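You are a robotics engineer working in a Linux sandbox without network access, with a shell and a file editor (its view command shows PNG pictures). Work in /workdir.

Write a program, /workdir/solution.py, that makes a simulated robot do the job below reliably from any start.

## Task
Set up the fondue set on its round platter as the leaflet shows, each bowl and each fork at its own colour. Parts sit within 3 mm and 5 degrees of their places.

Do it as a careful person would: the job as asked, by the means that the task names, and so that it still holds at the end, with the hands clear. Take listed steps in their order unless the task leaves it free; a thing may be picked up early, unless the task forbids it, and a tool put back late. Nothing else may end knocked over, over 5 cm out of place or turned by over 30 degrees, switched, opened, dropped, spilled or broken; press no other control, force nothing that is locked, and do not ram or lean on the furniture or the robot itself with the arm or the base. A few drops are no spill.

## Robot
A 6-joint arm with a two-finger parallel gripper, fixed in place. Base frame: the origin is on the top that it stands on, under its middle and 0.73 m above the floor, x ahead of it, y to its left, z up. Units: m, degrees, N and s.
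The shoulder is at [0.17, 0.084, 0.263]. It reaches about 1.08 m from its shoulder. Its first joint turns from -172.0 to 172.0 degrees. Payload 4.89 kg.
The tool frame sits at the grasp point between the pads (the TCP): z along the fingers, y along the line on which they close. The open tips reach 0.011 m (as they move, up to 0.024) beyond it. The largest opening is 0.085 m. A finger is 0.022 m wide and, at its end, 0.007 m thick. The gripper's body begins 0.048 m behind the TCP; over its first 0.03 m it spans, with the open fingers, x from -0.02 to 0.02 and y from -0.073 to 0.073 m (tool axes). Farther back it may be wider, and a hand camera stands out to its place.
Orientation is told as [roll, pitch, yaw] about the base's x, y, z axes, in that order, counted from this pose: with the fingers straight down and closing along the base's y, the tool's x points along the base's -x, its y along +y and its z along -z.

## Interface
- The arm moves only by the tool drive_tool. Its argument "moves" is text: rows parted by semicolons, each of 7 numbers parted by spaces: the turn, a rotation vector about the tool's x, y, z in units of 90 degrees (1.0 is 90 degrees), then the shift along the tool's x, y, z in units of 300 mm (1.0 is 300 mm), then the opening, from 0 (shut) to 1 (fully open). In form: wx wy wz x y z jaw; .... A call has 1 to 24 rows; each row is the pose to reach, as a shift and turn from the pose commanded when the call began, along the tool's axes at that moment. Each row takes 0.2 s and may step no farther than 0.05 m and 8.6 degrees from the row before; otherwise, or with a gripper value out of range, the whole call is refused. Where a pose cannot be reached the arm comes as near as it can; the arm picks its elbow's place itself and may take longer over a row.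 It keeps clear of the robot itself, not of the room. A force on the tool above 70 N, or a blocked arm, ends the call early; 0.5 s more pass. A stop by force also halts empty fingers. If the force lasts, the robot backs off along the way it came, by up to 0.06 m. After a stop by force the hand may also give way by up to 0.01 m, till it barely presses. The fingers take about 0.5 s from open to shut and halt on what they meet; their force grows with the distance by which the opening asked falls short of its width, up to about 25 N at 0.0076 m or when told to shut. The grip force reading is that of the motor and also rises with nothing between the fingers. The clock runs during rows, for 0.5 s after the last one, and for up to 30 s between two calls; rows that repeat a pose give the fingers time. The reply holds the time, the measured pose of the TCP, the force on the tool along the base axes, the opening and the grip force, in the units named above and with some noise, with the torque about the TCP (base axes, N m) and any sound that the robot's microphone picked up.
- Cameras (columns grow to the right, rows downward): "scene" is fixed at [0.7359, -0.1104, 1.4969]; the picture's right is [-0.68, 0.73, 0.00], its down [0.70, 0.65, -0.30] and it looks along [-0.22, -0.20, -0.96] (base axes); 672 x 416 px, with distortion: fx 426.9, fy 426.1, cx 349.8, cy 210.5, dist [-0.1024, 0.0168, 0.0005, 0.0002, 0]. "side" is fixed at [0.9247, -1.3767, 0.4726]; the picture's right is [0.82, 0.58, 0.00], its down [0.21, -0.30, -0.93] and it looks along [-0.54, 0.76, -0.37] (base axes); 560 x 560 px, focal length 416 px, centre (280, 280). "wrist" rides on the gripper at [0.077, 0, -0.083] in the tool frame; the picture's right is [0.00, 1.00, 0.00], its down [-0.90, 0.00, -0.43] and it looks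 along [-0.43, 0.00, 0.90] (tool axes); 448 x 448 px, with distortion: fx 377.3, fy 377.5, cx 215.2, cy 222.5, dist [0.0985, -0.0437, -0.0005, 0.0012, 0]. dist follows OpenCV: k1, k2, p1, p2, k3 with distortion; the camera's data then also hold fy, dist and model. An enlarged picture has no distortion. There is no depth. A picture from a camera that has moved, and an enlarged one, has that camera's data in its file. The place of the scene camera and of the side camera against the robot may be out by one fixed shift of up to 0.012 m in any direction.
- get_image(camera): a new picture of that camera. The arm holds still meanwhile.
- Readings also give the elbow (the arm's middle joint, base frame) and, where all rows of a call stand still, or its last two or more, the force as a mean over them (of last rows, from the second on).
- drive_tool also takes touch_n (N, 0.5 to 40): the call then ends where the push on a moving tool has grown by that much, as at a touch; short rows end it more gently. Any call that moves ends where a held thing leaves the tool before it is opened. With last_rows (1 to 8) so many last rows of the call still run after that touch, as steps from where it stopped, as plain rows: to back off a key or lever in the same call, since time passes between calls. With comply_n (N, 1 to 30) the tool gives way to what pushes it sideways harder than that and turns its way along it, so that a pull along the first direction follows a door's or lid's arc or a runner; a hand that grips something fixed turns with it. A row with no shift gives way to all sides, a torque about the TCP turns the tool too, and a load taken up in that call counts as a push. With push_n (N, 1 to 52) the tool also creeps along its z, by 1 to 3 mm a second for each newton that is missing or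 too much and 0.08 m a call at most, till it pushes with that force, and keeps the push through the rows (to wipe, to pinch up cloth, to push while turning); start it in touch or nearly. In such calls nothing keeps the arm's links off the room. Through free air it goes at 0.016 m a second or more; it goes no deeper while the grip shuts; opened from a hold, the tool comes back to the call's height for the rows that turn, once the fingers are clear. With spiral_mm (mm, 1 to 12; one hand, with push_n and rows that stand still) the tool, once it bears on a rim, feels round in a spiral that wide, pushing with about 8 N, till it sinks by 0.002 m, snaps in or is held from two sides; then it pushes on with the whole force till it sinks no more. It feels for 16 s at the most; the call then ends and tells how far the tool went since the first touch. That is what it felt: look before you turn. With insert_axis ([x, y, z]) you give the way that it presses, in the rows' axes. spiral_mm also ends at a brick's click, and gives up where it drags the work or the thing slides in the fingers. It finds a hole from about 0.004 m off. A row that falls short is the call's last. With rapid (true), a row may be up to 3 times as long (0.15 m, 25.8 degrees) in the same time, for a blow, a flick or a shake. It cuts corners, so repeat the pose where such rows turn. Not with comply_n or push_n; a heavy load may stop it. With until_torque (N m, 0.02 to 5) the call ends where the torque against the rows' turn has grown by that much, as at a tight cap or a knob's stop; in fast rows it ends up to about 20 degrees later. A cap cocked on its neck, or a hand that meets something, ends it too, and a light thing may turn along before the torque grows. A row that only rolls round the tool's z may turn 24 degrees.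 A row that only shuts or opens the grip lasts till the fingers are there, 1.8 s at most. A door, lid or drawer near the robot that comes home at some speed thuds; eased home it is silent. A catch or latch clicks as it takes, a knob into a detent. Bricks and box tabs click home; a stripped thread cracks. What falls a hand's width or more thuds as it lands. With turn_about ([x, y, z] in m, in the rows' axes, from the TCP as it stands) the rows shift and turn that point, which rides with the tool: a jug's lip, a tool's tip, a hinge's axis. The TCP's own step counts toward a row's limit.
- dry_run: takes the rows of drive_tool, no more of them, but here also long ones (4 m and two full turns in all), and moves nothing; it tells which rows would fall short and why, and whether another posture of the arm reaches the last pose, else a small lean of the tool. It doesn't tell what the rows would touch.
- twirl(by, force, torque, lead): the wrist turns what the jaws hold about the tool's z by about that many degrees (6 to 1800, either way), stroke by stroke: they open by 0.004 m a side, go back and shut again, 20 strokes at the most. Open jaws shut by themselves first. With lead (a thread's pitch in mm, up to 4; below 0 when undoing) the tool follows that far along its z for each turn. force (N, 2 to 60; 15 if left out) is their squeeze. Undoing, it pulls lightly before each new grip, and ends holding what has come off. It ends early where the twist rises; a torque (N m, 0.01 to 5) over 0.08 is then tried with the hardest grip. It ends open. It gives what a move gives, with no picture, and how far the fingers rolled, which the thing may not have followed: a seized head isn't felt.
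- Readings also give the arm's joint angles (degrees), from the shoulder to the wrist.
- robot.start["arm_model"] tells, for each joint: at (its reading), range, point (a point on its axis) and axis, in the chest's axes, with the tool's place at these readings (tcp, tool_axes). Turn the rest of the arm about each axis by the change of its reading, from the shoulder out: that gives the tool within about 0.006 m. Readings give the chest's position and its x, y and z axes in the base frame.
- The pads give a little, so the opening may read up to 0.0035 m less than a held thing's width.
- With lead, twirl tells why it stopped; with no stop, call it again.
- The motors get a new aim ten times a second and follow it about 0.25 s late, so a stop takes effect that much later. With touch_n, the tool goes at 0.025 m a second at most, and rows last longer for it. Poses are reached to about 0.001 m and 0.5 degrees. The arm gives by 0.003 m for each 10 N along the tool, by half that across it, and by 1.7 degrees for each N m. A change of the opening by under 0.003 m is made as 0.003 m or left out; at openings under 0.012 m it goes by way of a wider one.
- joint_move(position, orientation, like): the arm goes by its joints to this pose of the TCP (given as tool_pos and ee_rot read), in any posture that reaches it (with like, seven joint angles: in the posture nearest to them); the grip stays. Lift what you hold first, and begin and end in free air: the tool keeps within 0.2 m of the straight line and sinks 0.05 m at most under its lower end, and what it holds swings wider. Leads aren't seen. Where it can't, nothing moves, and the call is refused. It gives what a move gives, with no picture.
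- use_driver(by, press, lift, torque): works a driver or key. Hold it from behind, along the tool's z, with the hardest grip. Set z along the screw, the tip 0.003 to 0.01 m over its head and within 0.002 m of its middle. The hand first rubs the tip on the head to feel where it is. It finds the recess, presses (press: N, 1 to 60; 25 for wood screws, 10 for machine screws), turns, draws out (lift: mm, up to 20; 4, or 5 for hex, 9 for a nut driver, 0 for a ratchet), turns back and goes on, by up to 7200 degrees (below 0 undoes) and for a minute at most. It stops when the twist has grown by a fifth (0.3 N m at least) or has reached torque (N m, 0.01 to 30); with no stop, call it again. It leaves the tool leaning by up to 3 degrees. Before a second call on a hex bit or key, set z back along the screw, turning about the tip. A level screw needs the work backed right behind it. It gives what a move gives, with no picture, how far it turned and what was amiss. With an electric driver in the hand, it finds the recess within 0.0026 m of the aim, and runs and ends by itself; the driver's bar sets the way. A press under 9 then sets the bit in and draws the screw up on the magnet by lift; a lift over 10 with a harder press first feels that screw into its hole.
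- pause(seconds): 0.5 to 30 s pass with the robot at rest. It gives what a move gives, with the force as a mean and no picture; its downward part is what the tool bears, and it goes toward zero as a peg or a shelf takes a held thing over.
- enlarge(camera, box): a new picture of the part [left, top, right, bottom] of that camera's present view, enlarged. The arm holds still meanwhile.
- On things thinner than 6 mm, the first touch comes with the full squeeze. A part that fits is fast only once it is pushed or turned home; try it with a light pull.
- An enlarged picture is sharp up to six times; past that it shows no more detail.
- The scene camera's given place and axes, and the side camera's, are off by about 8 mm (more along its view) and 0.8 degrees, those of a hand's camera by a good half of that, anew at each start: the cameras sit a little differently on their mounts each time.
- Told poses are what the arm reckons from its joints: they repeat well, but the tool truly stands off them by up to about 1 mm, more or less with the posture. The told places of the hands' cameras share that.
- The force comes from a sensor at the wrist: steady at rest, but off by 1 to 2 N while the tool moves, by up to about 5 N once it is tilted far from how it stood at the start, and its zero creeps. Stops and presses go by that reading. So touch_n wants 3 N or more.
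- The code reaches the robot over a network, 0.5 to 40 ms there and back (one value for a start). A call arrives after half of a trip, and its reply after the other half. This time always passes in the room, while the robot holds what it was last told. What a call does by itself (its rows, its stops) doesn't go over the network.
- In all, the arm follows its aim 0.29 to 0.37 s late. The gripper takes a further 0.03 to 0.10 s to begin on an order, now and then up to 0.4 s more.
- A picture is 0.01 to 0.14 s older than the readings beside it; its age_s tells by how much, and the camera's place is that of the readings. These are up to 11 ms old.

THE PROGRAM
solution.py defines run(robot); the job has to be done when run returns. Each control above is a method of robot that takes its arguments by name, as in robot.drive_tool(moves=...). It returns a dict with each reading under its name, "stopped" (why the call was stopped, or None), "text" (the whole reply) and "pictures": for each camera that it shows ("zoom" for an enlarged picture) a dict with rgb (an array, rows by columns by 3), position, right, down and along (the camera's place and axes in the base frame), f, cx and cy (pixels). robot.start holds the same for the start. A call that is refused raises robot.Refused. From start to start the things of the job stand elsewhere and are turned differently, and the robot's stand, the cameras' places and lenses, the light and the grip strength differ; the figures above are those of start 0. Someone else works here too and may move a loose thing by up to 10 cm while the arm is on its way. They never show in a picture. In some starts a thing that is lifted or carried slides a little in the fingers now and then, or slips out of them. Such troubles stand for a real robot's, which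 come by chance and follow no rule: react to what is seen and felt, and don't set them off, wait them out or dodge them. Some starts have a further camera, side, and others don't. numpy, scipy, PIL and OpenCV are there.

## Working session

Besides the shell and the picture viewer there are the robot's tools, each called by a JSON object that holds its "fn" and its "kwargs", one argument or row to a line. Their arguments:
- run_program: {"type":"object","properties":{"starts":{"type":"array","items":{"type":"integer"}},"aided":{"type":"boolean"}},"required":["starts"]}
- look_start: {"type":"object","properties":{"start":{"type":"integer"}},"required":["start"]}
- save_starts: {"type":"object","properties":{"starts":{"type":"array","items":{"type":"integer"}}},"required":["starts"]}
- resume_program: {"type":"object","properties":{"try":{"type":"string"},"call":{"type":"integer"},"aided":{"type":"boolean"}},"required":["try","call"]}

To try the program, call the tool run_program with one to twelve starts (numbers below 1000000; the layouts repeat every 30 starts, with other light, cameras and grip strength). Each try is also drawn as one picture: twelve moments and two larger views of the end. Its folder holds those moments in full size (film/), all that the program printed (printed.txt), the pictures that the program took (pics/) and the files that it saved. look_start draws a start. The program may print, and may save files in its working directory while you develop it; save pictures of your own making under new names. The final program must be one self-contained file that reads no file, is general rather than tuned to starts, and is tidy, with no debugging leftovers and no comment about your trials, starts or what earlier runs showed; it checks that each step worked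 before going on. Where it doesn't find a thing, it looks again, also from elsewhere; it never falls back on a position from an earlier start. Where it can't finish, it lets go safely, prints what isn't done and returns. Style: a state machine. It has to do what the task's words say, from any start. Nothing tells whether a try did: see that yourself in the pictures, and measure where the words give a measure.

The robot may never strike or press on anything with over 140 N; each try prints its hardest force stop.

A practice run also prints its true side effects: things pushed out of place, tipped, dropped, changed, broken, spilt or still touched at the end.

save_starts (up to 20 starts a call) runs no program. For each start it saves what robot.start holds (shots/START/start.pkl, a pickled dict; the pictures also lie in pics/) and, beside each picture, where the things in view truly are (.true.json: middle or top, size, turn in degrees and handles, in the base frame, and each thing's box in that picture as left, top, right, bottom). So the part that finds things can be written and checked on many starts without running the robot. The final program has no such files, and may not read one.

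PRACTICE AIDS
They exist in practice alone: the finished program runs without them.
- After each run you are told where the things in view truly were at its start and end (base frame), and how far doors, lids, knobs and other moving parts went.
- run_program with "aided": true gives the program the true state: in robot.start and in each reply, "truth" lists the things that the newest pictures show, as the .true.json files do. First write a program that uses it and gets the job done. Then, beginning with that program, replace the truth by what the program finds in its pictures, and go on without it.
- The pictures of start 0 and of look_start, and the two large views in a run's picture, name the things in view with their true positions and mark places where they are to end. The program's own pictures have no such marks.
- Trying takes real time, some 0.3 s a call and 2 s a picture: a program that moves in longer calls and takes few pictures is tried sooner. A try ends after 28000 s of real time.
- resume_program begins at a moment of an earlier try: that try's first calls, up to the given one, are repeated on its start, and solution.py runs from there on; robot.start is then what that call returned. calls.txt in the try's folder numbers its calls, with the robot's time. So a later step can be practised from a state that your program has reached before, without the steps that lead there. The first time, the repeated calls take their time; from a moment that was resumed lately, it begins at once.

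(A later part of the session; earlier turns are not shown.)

```bash
cd /workdir && cat src/b_parts.py && sed -n 1,160p src/e_shapes.py
```

```text
# ------------------------------------------------------------------ the set, as the leaflet shows it

SEAT_ANGLE = dict(red=90, purple=150, white=210, blue=270, yellow=30, green=330)
TUBE_ANGLE = dict(red=60, purple=120, white=180, blue=240, yellow=0, green=300)
LEG_ANGLES = (0, 120, 240)
SEAT_CIRCLE, TUBE_CIRCLE, LEG_CIRCLE = 0.1077, 0.1257, 0.059
PLATTER_TOP, TUBE_TOP = 0.022, 0.082
RACK_TOP, TRAY_TOP, FORK_LENGTH = 0.068, 0.008, 0.230
SLOTS = np.linspace(-0.1, 0.1, 6)
TRAY = (-0.035, 0.234, -0.154, 0.154)
LARGE = ("stand", "pot", "ring")


def on_leaflet(aside, up):
    """A point of the leaflet, a board that slopes back from its foot."""
    return np.array([-up / 2, aside, up * np.sqrt(0.75)])


def upright(radius, bottom, top, at=(0, 0, 0)):
    return np.array(at) + bottom * UP, np.array(at) + top * UP, radius


# Rough solids for keeping clear: cylinders given by both ends and the radius.
SOLIDS = dict(
    burner=[upright(0.029, 0, 0.030)],
    top=[upright(0.030, 0, 0.009), upright(0.016, 0.009, 0.023)],
    bowl=[upright(0.029, 0, 0.036)],
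    stand=[upright(0.066, 0.078, 0.088)] + [upright(0.004, 0, 0.08, polar(LEG_CIRCLE, a)) for a in LEG_ANGLES],
    pot=[upright(0.070, 0, 0.068), upright(0.064, 0.068, 0.085),
         (polar(0.07, 0, 0.0565), polar(0.16, 0, 0.0565), 0.012)],
    ring=[upright(0.064, 0, 0.014), upright(0.028, 0.014, 0.028)],
    fork=[upright(0.004, 0, 0.14), upright(0.0065, 0.14, FORK_LENGTH)],
    platter=[upright(0.145, 0.015, 0.024)]
    + [upright(0.0075, 0.02, TUBE_TOP, polar(TUBE_CIRCLE, a)) for a in TUBE_ANGLE.values()],
    rack=[(np.array([x, -0.124, z]), np.array([x, 0.124, z]), 0.009) for x in (-0.009, 0.009)
          for z in (0.02, 0.04, 0.06)],
    leaflet=[(on_leaflet(-0.215, up), on_leaflet(0.215, up), 0.006) for up in np.linspace(0, 0.3, 11)]
    + [upright(0.006, 0, on_leaflet(aside, up)[2], on_leaflet(aside, up) * [1, 1, 0])
       for aside in (-0.21, 0.21) for up in np.linspace(0.05, 0.3, 6)],
)
# Smallest turn about its axis that leaves a part looking the same (0: any turn does).
SYMMETRY = dict(burner=0, top=45, bowl=0, stand=120, pot=360, ring=60, fork=0, platter=360, rack=360, leaflet=360)
HEIGHT = dict(burner=0.030, top=0.023, bowl=0.036, stand=0.088, pot=0.085, ring=0.028, fork=FORK_LENGTH,
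              platter=PLATTER_TOP, rack=RACK_TOP, leaflet=0.0)


def outline(solids):
    """Balls (x, y, z, radius) that trace the surface of a set of cylinders."""
    balls = []
    for start, end, radius in solids:
        count, inset = int(norm(end - start) / 0.014) + 2, 0.6 * radius * unit(end - start)
        if radius <= 0.012:
            balls += [[*level, radius] for level in np.linspace(start + inset, end - inset, count)]
            continue
        levels = np.linspace(start, end, count)
        rings = [(level, radius) for level in levels] + [(end, r) for r in np.arange(0.01, radius - 0.01, 0.025)]
        for level, r in rings:
            balls += [[*point, 0.001] for point in circle(r, int(r / 0.0022) + 6, level)]
    return np.array(balls)


OUTLINES = {kind: outline(solids) for kind, solids in SOLIDS.items()}
EXTENT = {kind: norm(balls[:, :3], axis=1).max() + 0.012 for kind, balls in OUTLINES.items()}


def top_of(kind, pose):
    return apply(pose, HEIGHT[kind] * UP)


def middle_of(kind, pose):
    return apply(pose, HEIGHT[kind] / 2 * UP)


class Thing:
    """A loose thing and where it was last seen."""

    def __init__(self, kind, colour=None):
        self.kind, self.colour = kind, colour
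        self.name = f"{colour} {kind}" if colour else kind
        self.pose = None
        self.is_set, self.in_doubt = False, True
        self.looks = self.tries = self.objections = 0
        self.failed_grips, self.set_with = [], None

    @property
    def placed(self):
        """Whether it was set in its place and has not since shown out of it twice running."""
        return self.is_set and self.objections < 2

    @property
    def position(self):
        return self.pose[:3, 3]

    @property
    def middle(self):
        return middle_of(self.kind, self.pose)

    @property
    def top(self):
        return top_of(self.kind, self.pose)

    def balls(self):
        balls = OUTLINES[self.kind]
        return np.c_[apply(self.pose, balls[:, :3]), balls[:, 3]]

    def place_on_platter(self):
        """The thing's goal in the platter's frame."""
        if self.kind == "bowl":
            return frame(polar(SEAT_CIRCLE, SEAT_ANGLE[self.colour], PLATTER_TOP))
        if self.kind == "fork":
            return frame(polar(TUBE_CIRCLE, TUBE_ANGLE[self.colour], PLATTER_TOP))
        height = dict(burner=0.0, top=0.0235, stand=0.0, pot=0.0805, ring=0.159)[self.kind]
        return spun(SEAT_ANGLE["green"] if self.kind == "pot" else 0, (PLATTER_TOP + height) * UP)


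# ------------------------------------------------------------------ what the parts look like

ALL, NEAR, FAR = 0, 1, -1


class Shape:
    """The edges of a part, in its own frame.

    rims:    (radius, height, half that shows, frame if not the part's own) of circles
    bodies:  (frame, profile of (radius, height)) of turned bodies, which give outlines
    bulges:  (radius, height, roundness, steepest slope) of rounded bands, which give outlines too
    lines:   (corners, the way their face looks) of chains of straight edges
    covers:  (height, inner radius, outer radius) of discs that hide what lies behind them
    patches: (colour, or None for the part's own, points) of places that show a colour
    """

    def __init__(self, rims=(), bodies=(), bulges=(), lines=(), covers=(), patches=()):
        self.bulges, self.covers, self.patches = bulges, covers, patches
        rows = []
        for radius, height, half, *place in rims:
            place = place[0] if place else frame()
            out = circle(1.0, int(np.clip(radius / 0.0007, 14, 72)), start=0.1)
            rows.append(np.c_[apply(place, radius * out + height * UP), np.cross(UP, out) @ place[:3, :3].T,
                              half * out @ place[:3, :3].T])
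        for corners, facing in lines:
            for start, end in itertools.pairwise(np.array(corners, float)):
                points = np.linspace(start, end, int(norm(end - start) / 0.008) + 5)[1:-1]
                rows.append(np.c_[points, np.tile([*unit(end - start), *facing], (len(points), 1))])
        self.creases = np.vstack(rows)
        self.bodies = []
        for place, profile in bodies:
            steps = []
            for low, high in zip(np.array(profile), np.array(profile[1:])):
                count, slope = int(norm(high - low) / 0.005) + 1, unit(high - low)
                steps += [[*(low + (high - low) * (k + 0.5) / count), slope[1], -slope[0]] for k in range(count)]
            self.bodies.append((place, np.array(steps)))

    def edges(self, eye):
        """Points on the edges, their directions, and which of them show from the eye."""
        points, directions = [self.creases[:, :3]], [self.creases[:, 3:6]]
        shown = [((eye - points[0]) * self.creases[:, 6:]).sum(1) >= 0]
        for place, steps in self.bodies:
            seen_from = apply(inverse(place), eye)
            radius, height, outward, upward = steps.T
            cosine = (radius * outward + (height - seen_from[2]) * upward) / (norm(seen_from[:2]) * outward + 1e-9)
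            for sign in (1, -1):
                a = np.arctan2(seen_from[1], seen_from[0]) + sign * np.arccos(np.clip(cosine, -1, 1))
                point = np.c_[radius * np.cos(a), radius * np.sin(a), height]
                normal = np.c_[outward * np.cos(a), outward * np.sin(a), upward]
                points.append(apply(place, point))
                directions.append(np.cross(normal, point - seen_from) @ place[:3, :3].T)
                shown.append(abs(cosine) < 0.9)
        for radius, height, roundness, steepest in self.bulges:
            out = circle(1.0, 48)
            ahead, above = out @ eye - radius + roundness, eye[2] - height
            slope = np.arctan2(above, ahead) - np.arccos(np.minimum(roundness / np.hypot(above, ahead), 1))
            normal = np.cos(slope)[:, None] * out + np.sin(slope)[:, None] * UP
            points.append((radius - roundness) * out + height * UP + roundness * normal)
            directions.append(np.cross(normal, points[-1] - eye))
            shown.append(abs(slope) < np.radians(steepest))
        points, directions, shown = np.vstack(points), np.vstack(directions), np.concatenate(shown)
        for height, inner, outer in self.covers:
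            share = (height - points[:, 2]) / (eye[2] - points[:, 2] + 1e-9)
            passing = norm(points[:, :2] + share[:, None] * (eye[:2] - points[:, :2]), axis=1)
            shown &= ~((share > 1e-3) & (share < 1) & (passing > inner) & (passing < outer))
        return points, directions, shown


SEAT_RIMS = [(0.0261, 0.0263, ALL), (0.0245, 0.0263, NEAR), (0.0239, 0.0235, FAR)]


@functools.cache
def platter_shape(free_seats=(), free_middle=False):
    rims, bodies = [(0.1452, 0.0195, ALL)], []
    for angle in TUBE_ANGLE.values():
        tube = frame(polar(TUBE_CIRCLE, angle))
        rims += [(0.0072, 0.0815, ALL, tube), (0.0039, 0.0810, ALL, tube), (0.0105, PLATTER_TOP, NEAR, tube)]
        bodies.append((tube, [(0.007, 0.035), (0.007, 0.080)]))
    for colour in free_seats:
        rims += [(*rim, frame(polar(SEAT_CIRCLE, SEAT_ANGLE[colour]))) for rim in SEAT_RIMS]
    if free_middle:
        rims += [(0.0328, 0.0297, ALL), (0.0305, 0.0297, ALL)]
        rims += [(r, 0.0335, ALL, frame(polar(LEG_CIRCLE, a))) for r in (0.0082, 0.0056) for a in LEG_ANGLES]
    patches = [(colour, circle(0.010, 4, polar(SEAT_CIRCLE, angle, 0.026))) for colour, angle in SEAT_ANGLE.items()]
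    return Shape(rims, bodies, patches=patches)


def rectangle(back, front, right, left, height):
    return [(x, y, height) for x, y in ((back, right), (front, right), (front, left), (back, left), (back, right))]


POT_HANDLE = frame([0.066, 0, 0.0565], rotation([0, 90, 0]))
TINE = [(0, 0.023), (0.0012, 0.023), (0.0012, 0.004), (0.0023, 0), (0.0034, 0.004), (0.0034, 0.0285), (0.0018, 0.0357)]
TINES = [([(side * x, face * 0.0008, z) for x, z in TINE], (0, face, 0)) for side in (1, -1) for face in (1, -1)]
HANDLE_RIMS = [(0.0045, 0.2304, ALL), (0.0061, 0.2284, ALL), (0.0060, 0.2057, NEAR), (0.0042, 0.142, NEAR)]
CAP = [(None, np.outer([0.212, 0.217, 0.222, 0.226], UP))]
SHAPES = dict(
    seat=Shape(SEAT_RIMS),
    burner=Shape(
        rims=[(0.0289, 0.030, ALL), (0.0269, 0.030, ALL), (0.0271, 0.022, FAR), (0.0286, 0.0004, NEAR)],
        bodies=[(frame(), [(0.0289, 0.002), (0.0289, 0.028)])],
        covers=[(0.030, 0.027, 0.029), (0.0218, 0, 0.0287), (0.012, 0, 0.0284)],
        patches=[("steel", circle(0.014, 8, 0.025 * UP))]),
    top=Shape(
        rims=[(0.0300, 0.0083, ALL), (0.0150, 0.023, ALL), (0.0130, 0.023, ALL), (0.0156, 0.0106, NEAR)]
        + [(0.0024, 0.0100, ALL, frame(polar(0.0225, a))) for a in range(0, 360, 45)],
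        covers=[(0.023, 0, 0.0152), (0.016, 0, 0.015)],
        patches=[("brass", circle(0.022, 8, 0.009 * UP, np.pi / 8))]),
    bowl=Shape(
        rims=[(0.0286, 0.0354, ALL), (0.0260, 0.0351, ALL)],
        bodies=[(frame(), [(0.0289, 0.018), (0.0289, 0.034)])],
        bulges=[(0.0291, 0.017, 0.020, 50)],
        covers=[(0.034, 0, 0.0284), (0.020, 0, 0.0284)],
        patches=[(None, circle(0.017, 8, 0.026 * UP))]),
    stand=Shape(
        rims=[(0.0655, 0.088, ALL), (0.0537, 0.088, ALL), (0.0657, 0.0782, NEAR), (0.0520, 0.0785, FAR)]
        + [(0.0033, 0.0018, NEAR, frame(polar(LEG_CIRCLE, a))) for a in LEG_ANGLES],
        bodies=[(frame(polar(LEG_CIRCLE, a)), [(0.0036, 0.012), (0.0036, 0.078)]) for a in LEG_ANGLES],
        covers=[(0.0879, 0.0535, 0.0658), (0.0791, 0.0525, 0.0655)],
        patches=[("iron", circle(0.060, 12, 0.088 * UP))]),
    pot=Shape(
        rims=[(0.0623, 0.085, ALL), (0.0595, 0.085, ALL), (0.0109, 0.1022, ALL, POT_HANDLE)],
        bodies=[(POT_HANDLE, [(0.0069, 0.006), (0.0069, 0.018)]),
                (POT_HANDLE, [(0.0101, 0.024), (0.0115, 0.058), (0.0109, 0.098)])],
        bulges=[(0.070, 0.045, 0.072, 45)],
        covers=[(0.0849, 0, 0.061)],
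        patches=[("steel", circle(0.040, 8, 0.083 * UP))]),
    ring=Shape(
        rims=[(0.0641, 0.008, ALL), (0.0273, 0.028, ALL), (0.0289, 0.0165, NEAR), (0.0277, 0.0147, FAR)]
        + [(0.0034, 0, ALL, spun(a) @ frame([0.043, 0, 0.0123], rotation([0, 14, 0]))) for a in range(0, 360, 60)],
        covers=[(height, 0.0272, 0.0282) for height in (0.028, 0.025, 0.022, 0.019)],
        patches=[("steel", circle(0.052, 12, 0.011 * UP, np.pi / 12))]),
    fork=Shape(
        rims=HANDLE_RIMS,
        bodies=[(frame(), [(0.0017, 0.040), (0.0017, 0.135)]),
                (frame(), [(0.0050, 0.147), (0.0059, 0.180), (0.0060, 0.226)])],
        lines=TINES,
        covers=[(0.2283, 0, 0.0056), (0.18, 0, 0.0055), (0.146, 0, 0.004)],
        patches=CAP),
    handle=Shape(rims=HANDLE_RIMS, covers=[(0.2283, 0, 0.0056)]),
    cap=Shape(rims=HANDLE_RIMS[:3], bodies=[(frame(), [(0.0060, 0.200), (0.0060, 0.226)])], patches=CAP),
    tines=Shape(lines=TINES, bodies=[(frame(), [(0.0017, 0.040), (0.0017, 0.060)])]),
    rack=Shape(
        lines=[(rectangle(-0.017, 0.017, -0.132, 0.132, RACK_TOP), UP), (rectangle(*TRAY, TRAY_TOP)[:4], UP),
               (rectangle(*TRAY, TRAY_TOP)[3:], (-1, 0, 0.3))]
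        + [([(x, -0.132, TRAY_TOP), (x, 0.132, TRAY_TOP)], (x, 0, 0)) for x in (-0.017, 0.017)]
        + [([(x, y - 0.004, RACK_TOP), (x, y + 0.004, RACK_TOP)], UP) for x in (-0.002, 0.002) for y in SLOTS],
        patches=[("wood", np.array([[0.009, y, RACK_TOP] for y in SLOTS]))]),
    leaflet=Shape(
        lines=[([on_leaflet(*corner) for corner in corners], on_leaflet(0, 1)[::-1] * [1, 1, -1]) for corners in (
            [(-0.21, 0.297), (-0.21, 0), (0.21, 0), (0.21, 0.297)], [(-0.2, 0.096), (0.2, 0.096)],
            [(-0.2, 0.187), (0.2, 0.187)], [(0, 0.01), (0, 0.27)],
            [(-0.104, 0.1), (-0.104, 0.27)], [(0.104, 0.1), (0.104, 0.27)])],
        patches=[("paper", np.array([on_leaflet(aside, up) for aside in (-0.19, -0.03, 0.03, 0.19)
                                     for up in (0.02, 0.05, 0.105)]))]),
)
```

```bash
cd /workdir && sed -n 1,420p src/h_task.py
```

```text
# ------------------------------------------------------------------ moving among the things and looking at them

class Worker:
    """The arm and its camera, with what they know of the table and of the part in the hand."""

    def __init__(self, robot):
        self.robot, self.arm, self.scene = robot, Arm(robot), Scene()
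        self.camera = Camera(inverse(self.arm.pose) @ told_pose(robot.start["pictures"]["wrist"]))
        self.part = None
        self.in_hand = None
        self.held_gap = 0.0

    def picture(self):
        view = View(self.robot.get_image(camera="wrist")["pictures"]["wrist"], self.arm.gap, self.camera)
        self.arm.correct_aim()
        if self.in_hand is not None:
            self.part.pose = view.tool @ self.in_hand
        return view

    def close_up(self, view, point):
        middle = np.clip(view.project(point), 40, np.array(view.rgb.shape[1::-1]) - 40).astype(int)
        box = [int(value) for value in (*(middle - 40), *(middle + 40))]
        return View(self.robot.enlarge(camera="wrist", box=box)["pictures"]["zoom"], self.arm.gap, self.camera)

    @property
    def load(self):
        return None if self.in_hand is None else (self.part.kind, self.in_hand)

    @property
    def limit(self):
        """How far ahead the hand may stray: a held part is kept well over the table."""
        return self.scene.table_edge - 0.075 if self.load else np.inf

    def space(self):
        return self.scene.space(self.part) if self.load else self.scene.space()

    def way_to(self, pose):
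        return find_way(self.space(), self.arm.aim, pose, self.arm.gap, self.load, self.limit)

    def travel(self, pose):
        way = self.way_to(pose)
        if way is None:
            raise Setback("there is no free way")
        self.arm.move(*way)

    def way_to_viewpoint(self, target, distance, yaw, pitch):
        """The way to a new place as near the wished viewpoint as there is room, or None.

        With a part in the hand, the pitch is kept and the camera looks over the part.
        """
        def cost(change):
            return abs(change[0]) / 40 + abs(change[1]) / 20 + abs(change[2] - 1) / 0.15

        arm, space = self.arm, self.space()
        leans, above = ([0], 0.3) if self.load else (range(-45, 31, 15), 0.0)
        changes = sorted(itertools.product(range(-180, 180, 20), leans, (1, 0.85, 1.15, 0.7, 1.4)), key=cost)
        poses = (self.camera.viewpoint(target, distance * factor, yaw + turn, pitch + lean, above)
                 for turn, lean, factor in changes)
        poses = (pose for pose in poses if norm((pose - arm.aim)[:3, 3]) > 0.03 and pose[0, 3] < self.limit
                 and space.room([pose], arm.gap, self.load) > 0.016)
        return next(filter(None, map(self.way_to, itertools.islice(poses, 4))), None)

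    def look(self, target, distance, yaws, pitch=25):
        """Pictures of the target, one for each yaw that there is room for."""
        views = []
        for yaw in yaws:
            if way := self.way_to_viewpoint(target, distance, yaw, pitch):
                self.arm.move(*way)
                views.append(self.picture())
        if not views:
            raise Setback("there is no place to look from")
        return views

    def look_from_two_sides(self, thing, distance):
        if thing.kind == "fork":
            return self.look(thing.top, 0.2, azimuth(thing.position) + np.array([90, -90]), 0)
        return self.look(thing.middle, distance, azimuth(thing.position) + np.array([-45, 20]), 10)

    def confirm(self, thing, views):
        if not self.scene.follow(thing, views):
            thing.in_doubt = True
            raise Setback(f"the {thing.name} is not where it was seen")

    def watch(self, part, views):
        """Takes one more picture of the part; the pictures since it last moved place a large part together."""
        before = part.middle
        views = [*views, self.picture()]
        self.confirm(part, views[-1:])
        if part.kind not in LARGE or norm(part.middle - before) > 0.006:
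            return views[-1:]
        self.confirm(part, views)
        return views

    def shut_fingers(self):
        self.arm.set_opening(0)
        self.held_gap = self.arm.gap
        if abs(self.held_gap - GRIPS[self.part.kind][0]) > 0.0045:
            raise Setback(f"the fingers did not shut on the {self.part.name} as they should")

    def is_holding(self):
        return self.in_hand is not None and abs(self.arm.gap - self.held_gap) < 0.004

    def measure_hold(self, view):
        if self.part.kind == "fork":
            return self.scene.fork_in_hand(self.part, view, self.close_up(view, apply(self.part.pose, 0.012 * UP)))
        return self.scene.in_hand(self.part, view)

    def check_hold(self, needed=0.25):
        """Measures how the part sits in the fingers now; returns the picture taken for it."""
        part = self.part
        if not self.is_holding():
            raise Setback(f"the {part.name} has left the fingers")
        view = self.picture()
        pose, rating = self.measure_hold(view)
        if rating < max(needed, 0.45):
            part.pose = self.scene.search_hand(part, view)
            other, other_rating = self.measure_hold(view)
            pose, rating = (other, other_rating) if other_rating > rating + 0.08 else (pose, rating)
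        if rating < needed:
            raise Setback(f"the {part.name} does not show in the fingers as expected")
        part.pose, self.in_hand = pose, inverse(view.tool) @ pose
        return [view]

    def rise(self, height):
        pose = shifted(self.arm.aim, height * UP)
        if posture(pose) is not None:
            self.arm.move(pose, step=height / 3)

    def withdraw(self):
        """Draws the hand back from whatever it is at."""
        self.rise(0.012)
        space = self.scene.space(self.part)
        ends = [backed_off(self.arm.aim, 0.06), shifted(self.arm.aim, 0.06 * UP), self.arm.aim]
        self.arm.move(max(ends, key=lambda pose: min(space.room([pose], self.arm.gap), 0.01)), step=0.02)


# ------------------------------------------------------------------ the job

# The shoulder swings through the place of the forks. Their rack has to be drawn at least so far ahead
# for the arm to work at the platter, to reach out to the large parts, and to stretch out fully.
RACK_STOPS = (0.295, 0.38, 0.41)
HOOK_LEAN = 65.0
# A fork set down in the middle of its tube falls aslant. Set flat against the wall, with its cap this far
# from the tube's axis, it stays upright.
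AT_WALL = np.array([0, 0.003, 0])
MOST_TRIES, MOST_STRAIGHTENINGS, MOST_SETBACKS, MOST_STEPS = 7, 8, 40, 1200

State = enum.Enum("State", "FIND_RACK FIND_PLATTER CALIBRATE SURVEY CHOOSE PULL_RACK APPROACH GRASP LIFT CARRY "
                           "LOWER INSERT RELEASE CHECK TURN_POT STRAIGHTEN INSPECT RECOVER RETURN_RACK FINISH DONE")


class Job(Worker):
    """The state machine: each state is the method of its name and returns the next state."""

    def __init__(self, robot):
        super().__init__(robot)
        self.rack_views, self.platter_views, self.part_views = [], [], []
        self.grip = self.turn = self.spot = self.origin = None
        self.rack_goal, self.pulled, self.to_wall = RACK_STOPS[0], 0.0, AT_WALL
        self.steps = self.setbacks = self.setbacks_in_hold = self.platter_misses = self.straightenings = 0
        self.inspected = self.given_up = False

    def run(self):
        state = State.FIND_RACK
        while state is not State.DONE:
            state = self.step(state)

    def step(self, state):
        self.steps += 1
        try:
            if self.steps == MOST_STEPS:
                self.setbacks = max(self.setbacks, MOST_SETBACKS)
                raise Setback("the job goes round in circles")
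            return getattr(self, state.name.lower())()
        except (Setback, self.robot.Refused, np.linalg.LinAlgError, cv2.error) as setback:
            print(f"{state.name}: {setback}")
            self.setbacks += 1
            self.given_up |= self.setbacks > MOST_SETBACKS
            return State.RECOVER if self.setbacks <= MOST_SETBACKS + 4 else State.FINISH

    def give_up(self, reason):
        print(f"Giving up: {reason}")
        self.given_up, self.setbacks = True, max(self.setbacks, MOST_SETBACKS)
        return State.RETURN_RACK

    @property
    def tray(self):
        return apply(self.scene.rack.pose, (0.13, 0, 0))

    @property
    def goal(self):
        return self.scene.goal(self.part) if self.spot is None else self.spot

    @property
    def set_pose(self):
        return self.goal @ spun(self.turn)

    def setting_pose(self):
        """The tool pose that puts the part, as last seen in the fingers, on its goal."""
        return self.set_pose @ inverse(self.part.pose) @ self.arm.aim

    def errors(self, part):
        """How far the part, or a fork's cap, is from its place: sideways, in height, in lean and in turn."""
        goal, point = self.scene.goal(part), top_of if part.kind == "fork" else middle_of
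        offset = point(part.kind, part.pose) - point(part.kind, goal)
        turn = wrap(yaw_of(part.pose) - yaw_of(goal), SYMMETRY[part.kind]) if part.kind in ("stand", "pot") else 0.0
        return np.array([norm(offset[:2]), abs(offset[2]), tilt_of(part.pose), abs(turn)])

    def sits_well(self, part, leeway):
        """Whether the part is in its place; leeway goes from 0 (strict) to 1 (only just)."""
        if part.kind == "fork":
            strict, loose = [0.0035, 0.005, 2.5, 1], [0.011, 0.005, 4.5, 1]
        else:
            strict, loose = [0.002, 0.003, 3.0, 1.2], [0.003, 0.0035, 4.5, 3.0]
        return (self.errors(part) < np.add(strict, np.clip(leeway, 0, 1) * np.subtract(loose, strict))).all()

    # -------------------------------------------------------------- getting to know the table

    def find_rack(self):
        """Looks over the table, from one place after another, till the forks' rack shows."""
        scene = self.scene
        self.arm.shift(max(0.35 - self.arm.aim[2, 3], 0) * UP, step=0.04)
        for target in np.array([(0.36, -0.12, 0), (0.36, 0.15, 0), (0.55, -0.1, 0), (0.42, -0.25, 0), (0.2, 0.35, 0)]):
            views = self.look(target, 0.6, [0])
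            if scene.search(scene.rack, views, target, 0.3, LIKELY):
                scene.search_rack(views)
                views += self.look(self.tray, 0.48, [-40, 10])
                if scene.follow(scene.rack, views[1:], (0.012,)) or scene.follow(scene.rack, views[-1:], (0.012,)):
                    self.rack_views = views
                    return State.FIND_PLATTER
        scene.rack.pose = None
        return self.give_up("the forks' rack was not found")

    def find_platter(self):
        """Looks around the rack till the platter shows."""
        for bearing, yaw in ((-95, -70), (-95, -20), (-60, -40), (95, 60), (0, 0), (-115, -70)):
            target = self.tray + polar(0.33, bearing)
            self.platter_views = self.look(target, 0.6, [yaw], 5)
            if self.scene.search(self.scene.platter, self.platter_views, target, 0.3):
                return State.CALIBRATE
        return self.give_up("the platter was not found")

    def calibrate(self):
        """Learns the camera's errors from several pictures of the platter, and finds the leaflet."""
        scene, views = self.scene, self.platter_views
        for distance, yaw, pitch in ((0.45, -90, 0), (0.35, -150, -10), (0.33, -30, 25), (0.3, 10, 45), (0.5, 180, -5)):
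            views += self.look(scene.platter.position + 0.05 * UP, distance, [yaw], pitch)
        scene.calibrate(self.camera, views)
        if min(scene.rate(scene.platter, scene.platter.pose, [view])[0] for view in views[1:]) < SURE:
            self.camera.error, scene.platter.pose = np.zeros(6), None
            raise Setback("the pictures of the platter do not agree")
        for bearing in (180, -130, 130):
            if scene.search_leaflet(views):
                break
            views += self.look(scene.platter.position + polar(0.15, bearing), 0.55, [bearing], 0)
        scene.search_edge(views)
        for view in self.rack_views:
            view.maps.clear()
        scene.follow(scene.rack, self.rack_views, (0.012,))
        scene.search_rack(self.rack_views)
        self.search_parts(self.rack_views[1:], self.tray, 0.25)
        return State.SURVEY

    def search_parts(self, views, centre, span):
        """Looks in the pictures for everything that is in doubt, the plainly coloured things first."""
        scene = self.scene
        for thing in sorted(scene.things, key=lambda thing: thing.name in ("burner", "white bowl")):
            if not thing.in_doubt:
                continue
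            if thing.pose is None:
                scene.search(thing, views, centre, span)
            elif scene.is_in_sight(thing, views) and scene.follow(thing, views, (0.005, 0.012)):
                self.review(thing)
            elif thing.looks and norm((thing.position - centre)[:2]) < span + 0.1 * thing.looks:
                if scene.search(thing, views, centre, span):
                    self.review(thing)

    def review(self, thing):
        """Asks for a second look, from elsewhere, at a part that was set and seems to have left its place."""
        is_amiss = thing.is_set and not (self.bears_a_part(thing) or self.sits_well(thing, 1))
        thing.objections = thing.objections + 1 if is_amiss else 0
        if thing.objections == 1:
            thing.in_doubt, thing.looks = True, 1

    def bears_a_part(self, thing):
        above = dict(burner="top", top="stand", stand="pot", pot="ring").get(thing.kind)
        return thing not in self.scene.parts or any(part.placed for part in self.scene.of_kind(above))

    def survey(self):
        """Looks for the first thing in doubt: where it was, then farther around, then all over the table."""
        scene = self.scene
        thing = next((thing for thing in scene.things if thing.in_doubt), None)
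        if thing is None:
            return State.CHOOSE
        middle = scene.platter.position
        beyond = azimuth(middle - self.tray)
        places = [(place, 0.5, 0.27) for place in (
            middle + polar(0.35, beyond + 10), self.tray, middle + polar(0.35, beyond + 45),
            middle + polar(0.35, beyond - 25), middle, middle + polar(0.25, beyond + 100), self.tray,
            middle + polar(0.45, beyond + 10))]
        if thing.pose is not None:
            last = self.tray if thing is scene.rack else thing.position * [1, 1, 0]
            size = 0.45 if thing.kind in ("platter", "rack", "pot", "fork") else 0.33
            places = [(last + thing.middle[2] * UP, size, 0.13), (last, 0.45, 0.2)] + places
        if thing.placed and thing.looks >= 2:
            thing.in_doubt = False
            return State.SURVEY
        if thing.looks >= len(places):
            return self.give_up(f"the {thing.name} was not found")
        target, distance, span = places[thing.looks]
        yaw = azimuth(target) + (-10, 50, -70)[thing.looks % 3]
        for other in scene.things:
            other.looks += other is thing or other.pose is None
        self.search_parts(self.look(target, distance, [yaw - 30, yaw + 30], 15), target, span)
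        return State.SURVEY

    def doubt(self, point, distance):
        for thing in self.scene.known():
            is_held = thing is self.part and self.in_hand is not None
            if norm((thing.position - point)[:2]) < distance and not is_held and not (
                    thing.kind == "fork" and thing is not self.part and not thing.placed) and not (
                    thing.placed and self.bears_a_part(thing)):
                thing.in_doubt = True

    # -------------------------------------------------------------- deciding what comes next

    def choose(self):
        """Picks the next part of the leaflet's present step, or first makes room for it."""
        scene = self.scene
        self.part = self.spot = self.grip = None
        due = next((left for step in scene.steps if (left := [part for part in step if not part.placed])), None)
        if due is None:
            return State.RETURN_RACK if self.inspected else State.INSPECT
        if max(part.tries for part in due) >= MOST_TRIES:
            return self.give_up(f"the {due[0].kind} could not be set in its place")
        if due[0].kind in (*LARGE, "fork"):
            self.rack_goal = max(self.rack_goal, RACK_STOPS[1])
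        if self.pull_needed() > 0.008:
            if not self.strays():
                return State.PULL_RACK
            if self.pick(self.strays(), to_park=True):
                return State.APPROACH
        elif any(map(self.pick_fallen_fork, due)):
            return State.CHECK
        elif self.pick(due) or self.pick(self.neighbours(due), to_park=True):
            return State.APPROACH
        elif self.pick_leaning_fork(due):
            return State.STRAIGHTEN
        elif self.rack_goal < RACK_STOPS[-1]:
            self.rack_goal = RACK_STOPS[RACK_STOPS.index(self.rack_goal) + 1]
            return State.CHOOSE
        self.part = due[0]
        self.part.tries += 1
        raise Setback(f"there is no room to take hold of the {self.part.name} or what is in its way")

    def pick(self, parts, to_park=False):
        """Settles on the part that is best to take hold of, and on a spot if it is only to be put aside."""
        scene, best = self.scene, -np.inf
        for part in parts:
            for spot in scene.free_spots(part, self.platter_views)[:25] if to_park else [None]:
                goal = scene.goal(part) if spot is None else spot
                score, grip = choose_grip(scene.space(part), part, goal, self.arm.aim)
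                if score - part.tries > best:
                    best, self.part, self.spot = score - part.tries, part, spot
                if grip is not None:
                    break
        if self.part is not None and not to_park:
            self.part.tries += 1
        return self.part is not None

    def pick_fallen_fork(self, part):
        """Settles on a fork that has fallen aslant in its tube since it was set, and on the grip that set it."""
        goal = self.scene.goal(part)
        if part.set_with is None or norm(part.position - goal[:3, 3]) > 0.008:
            return False
        (turn, grip), part.set_with = part.set_with, None
        part.pose = swung(goal @ spun(turn), 0.05 * UP, FORK_LENGTH * UP, part.top)
        if room_to_work(self.scene.space(part), part.pose @ grip, GRIPS["fork"][1], 0.01) <= 0:
            return False
        self.part, self.turn, self.grip, self.straightenings = part, turn, grip, 0
        part.tries += 1
        return True

    def pick_leaning_fork(self, parts):
        """Settles on a fork that leaves no room for a finger beside it, and on a grip across the rack."""
        scene = self.scene
        leaning = [(part, slot) for part in parts for slot in scene.slots()
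                   if part.kind == "fork" and tilt_of(part.pose) > 1 and norm(part.position - slot[:3, 3]) < 0.01]
        if not leaning:
            return False
        self.part, self.spot = max(leaning, key=lambda entry: tilt_of(entry[0].pose) - entry[0].tries)
        self.part.tries += 1
        self.turn = yaw_of(self.part.pose) - yaw_of(self.spot)
        grips = (spun(yaw - self.turn) @ next(grips_for("fork"))[0] for yaw in (90, -90))
        self.grip = max(grips, key=lambda grip: scene.space(self.part).arm_room(self.part.pose @ grip))
        return True

    def pull_needed(self):
        return self.rack_goal - self.scene.rack.position[0]

    def neighbours(self, parts):
        return [other for other in self.scene.parts if not other.placed and other.kind != "fork" and any(
            other is not part and norm((other.position - part.position)[:2]) < EXTENT[part.kind] + 0.05
            for part in parts)]

    def strays(self):
        """The parts that the tray would shove along rather than carry."""
        back, found = inverse(self.scene.rack.pose), []
        for part in self.scene.known(self.scene.platter, *self.scene.borne_by(self.scene.rack), self.scene.rack):
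            x, y, _ = apply(back, part.position)
            radius = SOLIDS[part.kind][0][2]
            if not part.placed and 0 < x < TRAY[1] + self.pull_needed() + radius + 0.01 and abs(y) < TRAY[3] + radius:
                found.append(part)
        return found

    # -------------------------------------------------------------- making room for the shoulder

    def at_rack(self, ahead, height):
```

```bash
cd /workdir && sed -n 420,740p src/h_task.py
```

```text
    def at_rack(self, ahead, height):
        return self.scene.rack.pose @ hand_pose((ahead, 0, height), 0, HOOK_LEAN)

    def pull_rack(self):
        """Hooks the finger tips over the rack, between the forks, and draws it ahead with its tray."""
        arm, rack = self.arm, self.scene.rack
        self.travel(self.at_rack(0.10, 0.14))
        arm.set_opening(0.052)
        self.confirm(rack, [self.picture()])
        arm.move(self.at_rack(0.05, 0.094), rest=0)
        if arm.feel(self.at_rack(-0.014, 0.094), 6, 0.005):
            raise Setback("the fingers met something above the rack")
        if not arm.feel(self.at_rack(-0.014, 0.07)) or abs(arm.aim[2, 3] - 0.081) > 0.006:
            raise Setback("the fingers did not come down on the rack")
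        distance, ahead = self.pull_needed() + 0.003, rack.pose[:3, 0]
        arm.shift((distance + 0.008) * ahead, step=0.004)
        self.pulled += distance
        self.scene.put(rack, shifted(rack.pose, distance * ahead))
        arm.shift(0.012 * UP, step=0.01)
        arm.shift(0.09 * ahead + 0.02 * UP)
        self.doubt(self.tray, 0.22)
        return State.SURVEY

    def return_rack(self):
        """Pushes the rack and its tray back to where they stood."""
        arm, rack = self.arm, self.scene.rack
        self.part = self.grip = None
        if self.pulled < 0.015:
            return State.FINISH
        views = self.look(self.tray, 0.4, [0])
        if not (self.scene.follow(rack, views) or self.scene.search(rack, views, rack.position, 0.15, LIKELY)):
            raise Setback("the rack does not show")
        before, back = rack.position.copy(), -rack.pose[:3, 0]
        self.travel(self.at_rack(0.09, 0.10))
        arm.set_opening(0.07)
        arm.move(self.at_rack(0.055, 0.05), step=0.02, rest=0)
        arm.feel(self.at_rack(0.02, 0.05))
        start = arm.aim[:3, 3]
        arm.feel(shifted(arm.aim, (self.pulled + 0.002) * back), 20, 0.005)
        self.scene.put(rack, shifted(rack.pose, arm.aim[:3, 3] - start))
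        arm.shift(-0.05 * back + 0.03 * UP)
        self.scene.follow(rack, self.look(self.tray, 0.4, [0]), (0.012,))
        self.pulled -= (rack.position - before) @ back
        if self.pulled > 0.03:
            raise Setback("the rack did not go all the way back")
        return State.FINISH

    # -------------------------------------------------------------- setting one part

    def approach(self):
        """Brings the open fingers over the part, following it if it has moved."""
        part, scene = self.part, self.scene
        opening, views = GRIPS[part.kind][1], []
        if part.kind in LARGE:
            views = self.look_from_two_sides(part, 0.36)
            self.confirm(part, views)
        for _ in range(3):
            self.grip = choose_grip(scene.space(part), part, self.goal, self.arm.aim)[1]
            if self.grip is None:
                raise Setback(f"there is no room to take hold of the {part.name}")
            planned = part.pose @ self.grip
            self.travel(backed_off(planned, APPROACH))
            self.arm.set_opening(opening)
            views = self.part_views = self.watch(part, views)
            pose = part.pose @ self.grip
            if norm((pose - planned)[:3, 3]) < 0.008 and room_to_work(scene.space(part), pose, opening, 0.07) > -0.001:
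                return State.GRASP
        raise Setback(f"the {part.name} keeps showing somewhere else")

    def grasp(self):
        """Goes in by touch and shuts the fingers on the part."""
        part, arm = self.part, self.arm
        pose = part.pose @ self.grip
        arm.move(backed_off(pose, 0.04), step=0.02, rest=0)
        if arm.feel(pose, 5, 0.005):
            raise Setback(f"the fingers met something on their way to the {part.name}")
        view = self.picture() if part.kind == "fork" else self.watch(part, self.part_views)[-1]
        if norm((part.pose @ self.grip - pose)[:3, 3]) > 0.004:
            raise Setback(f"the {part.name} is not between the fingers")
        self.shut_fingers()
        self.origin, self.setbacks_in_hold, self.platter_misses = part.pose, 0, 0
        self.in_hand, part.is_set, self.inspected = inverse(view.tool) @ part.pose, False, False
        return State.LIFT

    def lift(self):
        """Lifts the part clear and makes sure that it has come along."""
        self.arm.shift((0.075 if self.part.kind == "fork" else 0.045) * UP, step=0.015)
        self.check_hold()
        return State.CARRY

    def shows_platter(self, views):
        """Whether the pictures tell of the platter: not if the held part hides it or has kept spoiling its match."""
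        return self.platter_misses < 3 and self.scene.is_in_sight(self.scene.platter, views)

    def has_platter_stayed(self, views):
        """Follows the platter, if the pictures tell of it."""
        is_missed = self.shows_platter(views) and not self.scene.follow(self.scene.platter, views, (0.0025, 0.008))
        self.platter_misses += is_missed
        return not is_missed

    def look_back_at_platter(self):
        """Finds the platter from a place where the held part does not hide it; tells whether it has stayed."""
        scene, before, across = self.scene, self.scene.platter.position, self.arm.aim[:3, 0]
        views = self.look(before + 0.05 * UP, 0.45, [azimuth(-across)], np.degrees(np.arcsin(across[2])))
        if not (scene.follow(scene.platter, views) or scene.search(scene.platter, views, before, 0.13, LIKELY)):
            raise Setback("the platter does not show")
        return norm(scene.platter.position - before) < 0.005

    def carry(self):
        """Brings the part over its goal and makes sure that the goal is still there."""
        part, scene, has_stayed = self.part, self.scene, False
        self.check_hold()
        for _ in range(4):
            self.turn = choose_release(scene.space(part), part.kind, self.in_hand, self.goal, self.arm.aim)[1]
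            if self.turn is None and self.spot is None:
                self.spot = self.origin
                return State.CARRY
            self.turn = self.turn or 0
            self.travel(shifted(self.setting_pose(), 0.08 * UP))
            views = self.check_hold()
            if self.spot is not None or ((has_stayed or self.shows_platter(views)) and self.has_platter_stayed(views)):
                return State.INSERT if part.kind == "fork" else State.LOWER
            has_stayed = self.look_back_at_platter()
        raise Setback("the platter keeps showing somewhere else")

    def line_up(self, height):
        """Brings the held part to the height over its goal; tells whether the goal has stayed where it was."""
        for _ in range(4):
            self.arm.move(shifted(self.setting_pose(), height * UP), step=0.02)
            is_fork_at_tube = self.part.kind == "fork" and self.spot is None
            views = self.check_hold(SURE) if is_fork_at_tube else self.check_hold()
            if self.spot is None and not self.has_platter_stayed(views):
                return False
            if norm(shifted(self.setting_pose(), height * UP)[:3, 3] - self.arm.aim[:3, 3]) < 0.003:
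                break
        return True

    def lower(self):
        """Sets the part down by touch, and tries again if it stops too high or aside."""
        arm, part = self.arm, self.part
        for allowed in (0.003, 0.009, 0.009):
            if not self.line_up(0.016):
                arm.shift(0.06 * UP)
                return State.CARRY
            target = self.setting_pose()
            arm.move(shifted(target, 0.013 * UP), rest=1)
            touched = arm.feel(shifted(target, -0.012 * UP))
            views = self.check_hold()
            if self.spot is not None and touched:
                return State.RELEASE
            stayed = self.has_platter_stayed(views)
            sideways, high = self.errors(part)[:2]
            if touched and stayed and sideways < 0.004 and high < allowed:
                return State.RELEASE
            arm.shift(0.016 * UP, step=0.008)
            self.check_hold()
        raise Setback(f"the {part.name} does not go down into its place")

    def insert(self):
        """Feeds the fork into its tube, or back into its slot."""
        arm = self.arm
        for aside in (0, 0, 0.0015, -0.0015):
            if not self.line_up(0.067):
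                arm.shift(0.04 * UP)
                return State.CARRY
            self.grip, self.straightenings, self.to_wall = inverse(self.part.pose) @ arm.aim, 0, 1.2 * AT_WALL
            target = self.set_pose @ frame((0, aside, 0)) @ self.grip
            arm.move(shifted(target, 0.066 * UP), rest=1)
            arm.feel(shifted(target, 0.004 * UP))
            if arm.aim[2, 3] < target[2, 3] + 0.008 and self.stand_fork():
                return State.RELEASE
            arm.shift((target[2, 3] + 0.067 - arm.aim[2, 3]) * UP, step=0.01)
            self.check_hold()
        raise Setback(f"the {self.part.name} does not go into its tube")

    def stand_fork(self):
        """Brings the fork to the wall of its tube and lowers it; tells whether it met the floor."""
        arm = self.arm
        target = self.set_pose @ (frame(self.to_wall) if self.spot is None else frame()) @ self.grip
        arm.move(shifted(target, (arm.aim[2, 3] - target[2, 3]) * UP), step=0.002, turn=1)
        return arm.feel(shifted(arm.aim, -0.012 * UP), step=0.0015)

    def release(self):
        """Lets go and backs off."""
        if self.spot is None or self.part.kind == "fork":
            self.part.pose = self.set_pose
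        self.arm.set_opening(GRIPS[self.part.kind][1])
        self.in_hand = None
        self.arm.move(backed_off(self.arm.aim, APPROACH), step=0.02)
        return State.CHECK

    def is_plainly_well(self, views):
        part, scene = self.part, self.scene
        if part.kind in (*LARGE, "fork") or not scene.follow(part, views):
            return False
        return self.spot is not None or (scene.follow(scene.platter, views) and self.sits_well(part, 0))

    def check(self):
        """Looks at the part from where the hand is, and from two more places unless all is plainly well."""
        part, set_at = self.part, self.part.pose
        views = [] if part.kind in (*LARGE, "fork") else [self.picture()]
        if not self.is_plainly_well(views):
            part.pose = set_at
            views += self.look_from_two_sides(part, 0.3)
            if self.spot is None:
                self.confirm(self.scene.platter, views)
            self.confirm(part, views)
        if self.given_up:
            return State.RETURN_RACK
        if self.spot is not None:
            return State.CHOOSE
        leeway = (part.tries - 1) / 3
        if part.kind == "fork":
            leeway = self.straightenings / 100
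            if self.straightenings < MOST_STRAIGHTENINGS and not self.sits_well(part, leeway):
                self.correct_way_to_wall()
                return State.STRAIGHTEN if self.errors(part)[0] < 0.02 else State.CHOOSE
            leeway += (part.tries - 1) / 8
            part.set_with = (self.turn, self.grip) if self.sits_well(part, leeway) else None
        part.is_set, part.objections = self.sits_well(part, leeway), 0
        if part.kind == "pot" and not part.placed and (self.errors(part) < [0.002, 0.003, 3, 8]).all():
            return State.TURN_POT
        return State.CHOOSE

    def correct_way_to_wall(self):
        """Settles where to hold the fork's cap next: a little against the last miss, unless the fork fell."""
        miss = apply(inverse(self.set_pose), self.part.top) * [1, 1, 0] - AT_WALL
        is_telling = self.straightenings > 0 and norm(miss) < 0.003
        self.to_wall = AT_WALL - is_telling * np.clip(0.6 * miss, -0.0005, 0.0005)

    def straighten(self):
        """Takes a fork that leans in its tube or slot by the cap and stands it up again."""
        arm, pose = self.arm, self.part.pose @ self.grip
        self.straightenings, self.inspected = self.straightenings + 1, False
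        self.travel(backed_off(pose, APPROACH))
        arm.set_opening(GRIPS["fork"][1])
        if arm.feel(pose, 5, 0.005):
            raise Setback(f"the fingers met something on their way to the {self.part.name}")
        self.shut_fingers()
        arm.shift(0.004 * UP, step=0.002)
        self.stand_fork()
        return State.RELEASE

    def turn_pot(self):
        """Shuts the fingers about the place where the handle should be, which turns the pot on its stand."""
        arm, opening = self.arm, 0.066
        self.part.tries += 1
        grip = hand_pose(apply(POT_HANDLE, 0.06 * UP) + 0.012 * UP, 180)
        self.travel(backed_off(self.goal @ grip, APPROACH))
        arm.set_opening(opening)
        self.confirm(self.scene.platter, [self.picture()])
        if arm.feel(self.goal @ grip, 5, 0.005):
            raise Setback("the fingers met something on their way to the pot's handle")
        arm.set_opening(0.021)
        arm.set_opening(opening)
        arm.move(backed_off(arm.aim, APPROACH), step=0.02)
        self.part.pose = self.set_pose
        return State.CHECK

    # -------------------------------------------------------------- after a setback, and at the end

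    def inspect(self):
        """Looks closely at each fork again, since setting one may jolt another, and has all the rest surveyed."""
        scene, self.inspected = self.scene, True
        self.doubt(scene.platter.position, 0.15)
        for fork in scene.of_kind("fork"):
            views = self.look_from_two_sides(fork, 0.3)
            if scene.follow(scene.platter, views) and scene.follow(fork, views):
                fork.is_set = self.sits_well(fork, 0.1 + (fork.tries - 1) / 8)
        return State.SURVEY

    def recover(self):
        """Gets the hand clear, then goes on with what it still holds or looks at the things again."""
        arm, part, scene = self.arm, self.part, self.scene
        arm.move()
        if self.is_holding():
            self.setbacks_in_hold += 1
            if self.setbacks_in_hold < 6 and self.setbacks < MOST_SETBACKS + 2:
                if self.setbacks_in_hold >= (3 if part.kind == "fork" else 2) or self.given_up:
                    self.spot = self.origin
                    part.failed_grips.append((self.origin @ self.grip)[:3, :3])
                self.rise(0.03)
                return State.CARRY
            arm.feel(shifted(arm.aim, -arm.aim[2, 3] * UP))
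        if self.in_hand is not None:
            below = middle_of(part.kind, arm.pose @ self.in_hand) * [1, 1, 0]
            part.pose = spun(yaw_of(arm.pose @ self.in_hand), below + scene.level_under(below) * UP)
            self.in_hand = None
        elif self.grip is not None:
            part.failed_grips.append((part.pose @ self.grip)[:3, :3])
        self.grip = None
        if part:
            part.in_doubt = True
            arm.set_opening(GRIPS[part.kind][1])
        self.withdraw()
        if scene.rack.pose is None or not self.rack_views:
            return State.FINISH if self.given_up else State.FIND_RACK
        if scene.platter.pose is None or len(self.platter_views) < 6:
            return State.FINISH if self.given_up else State.FIND_PLATTER
        self.doubt(arm.aim[:3, 3], 0.2)
        return State.RETURN_RACK if self.given_up else State.SURVEY

    def finish(self):
        """Lets go of what is still held, clears the hand and tells what is not done."""
        try:
            if self.in_hand is not None:
                self.arm.feel(shifted(self.arm.aim, -self.arm.aim[2, 3] * UP))
                self.arm.set_opening(GRIPS[self.part.kind][1])
            self.withdraw()
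        except (Setback, self.robot.Refused) as setback:
            print(f"The hand could not be drawn back: {setback}")
        undone = [f"the {part.name} is not in its place" for part in self.scene.parts if not part.placed]
        if self.pulled > 0.03:
            undone.append("the forks' rack is not back where it stood")
        print("Not done: " + "; ".join(undone) if undone else "The fondue set is set up.")
        return State.DONE


def run(robot):
    Job(robot).run()
```

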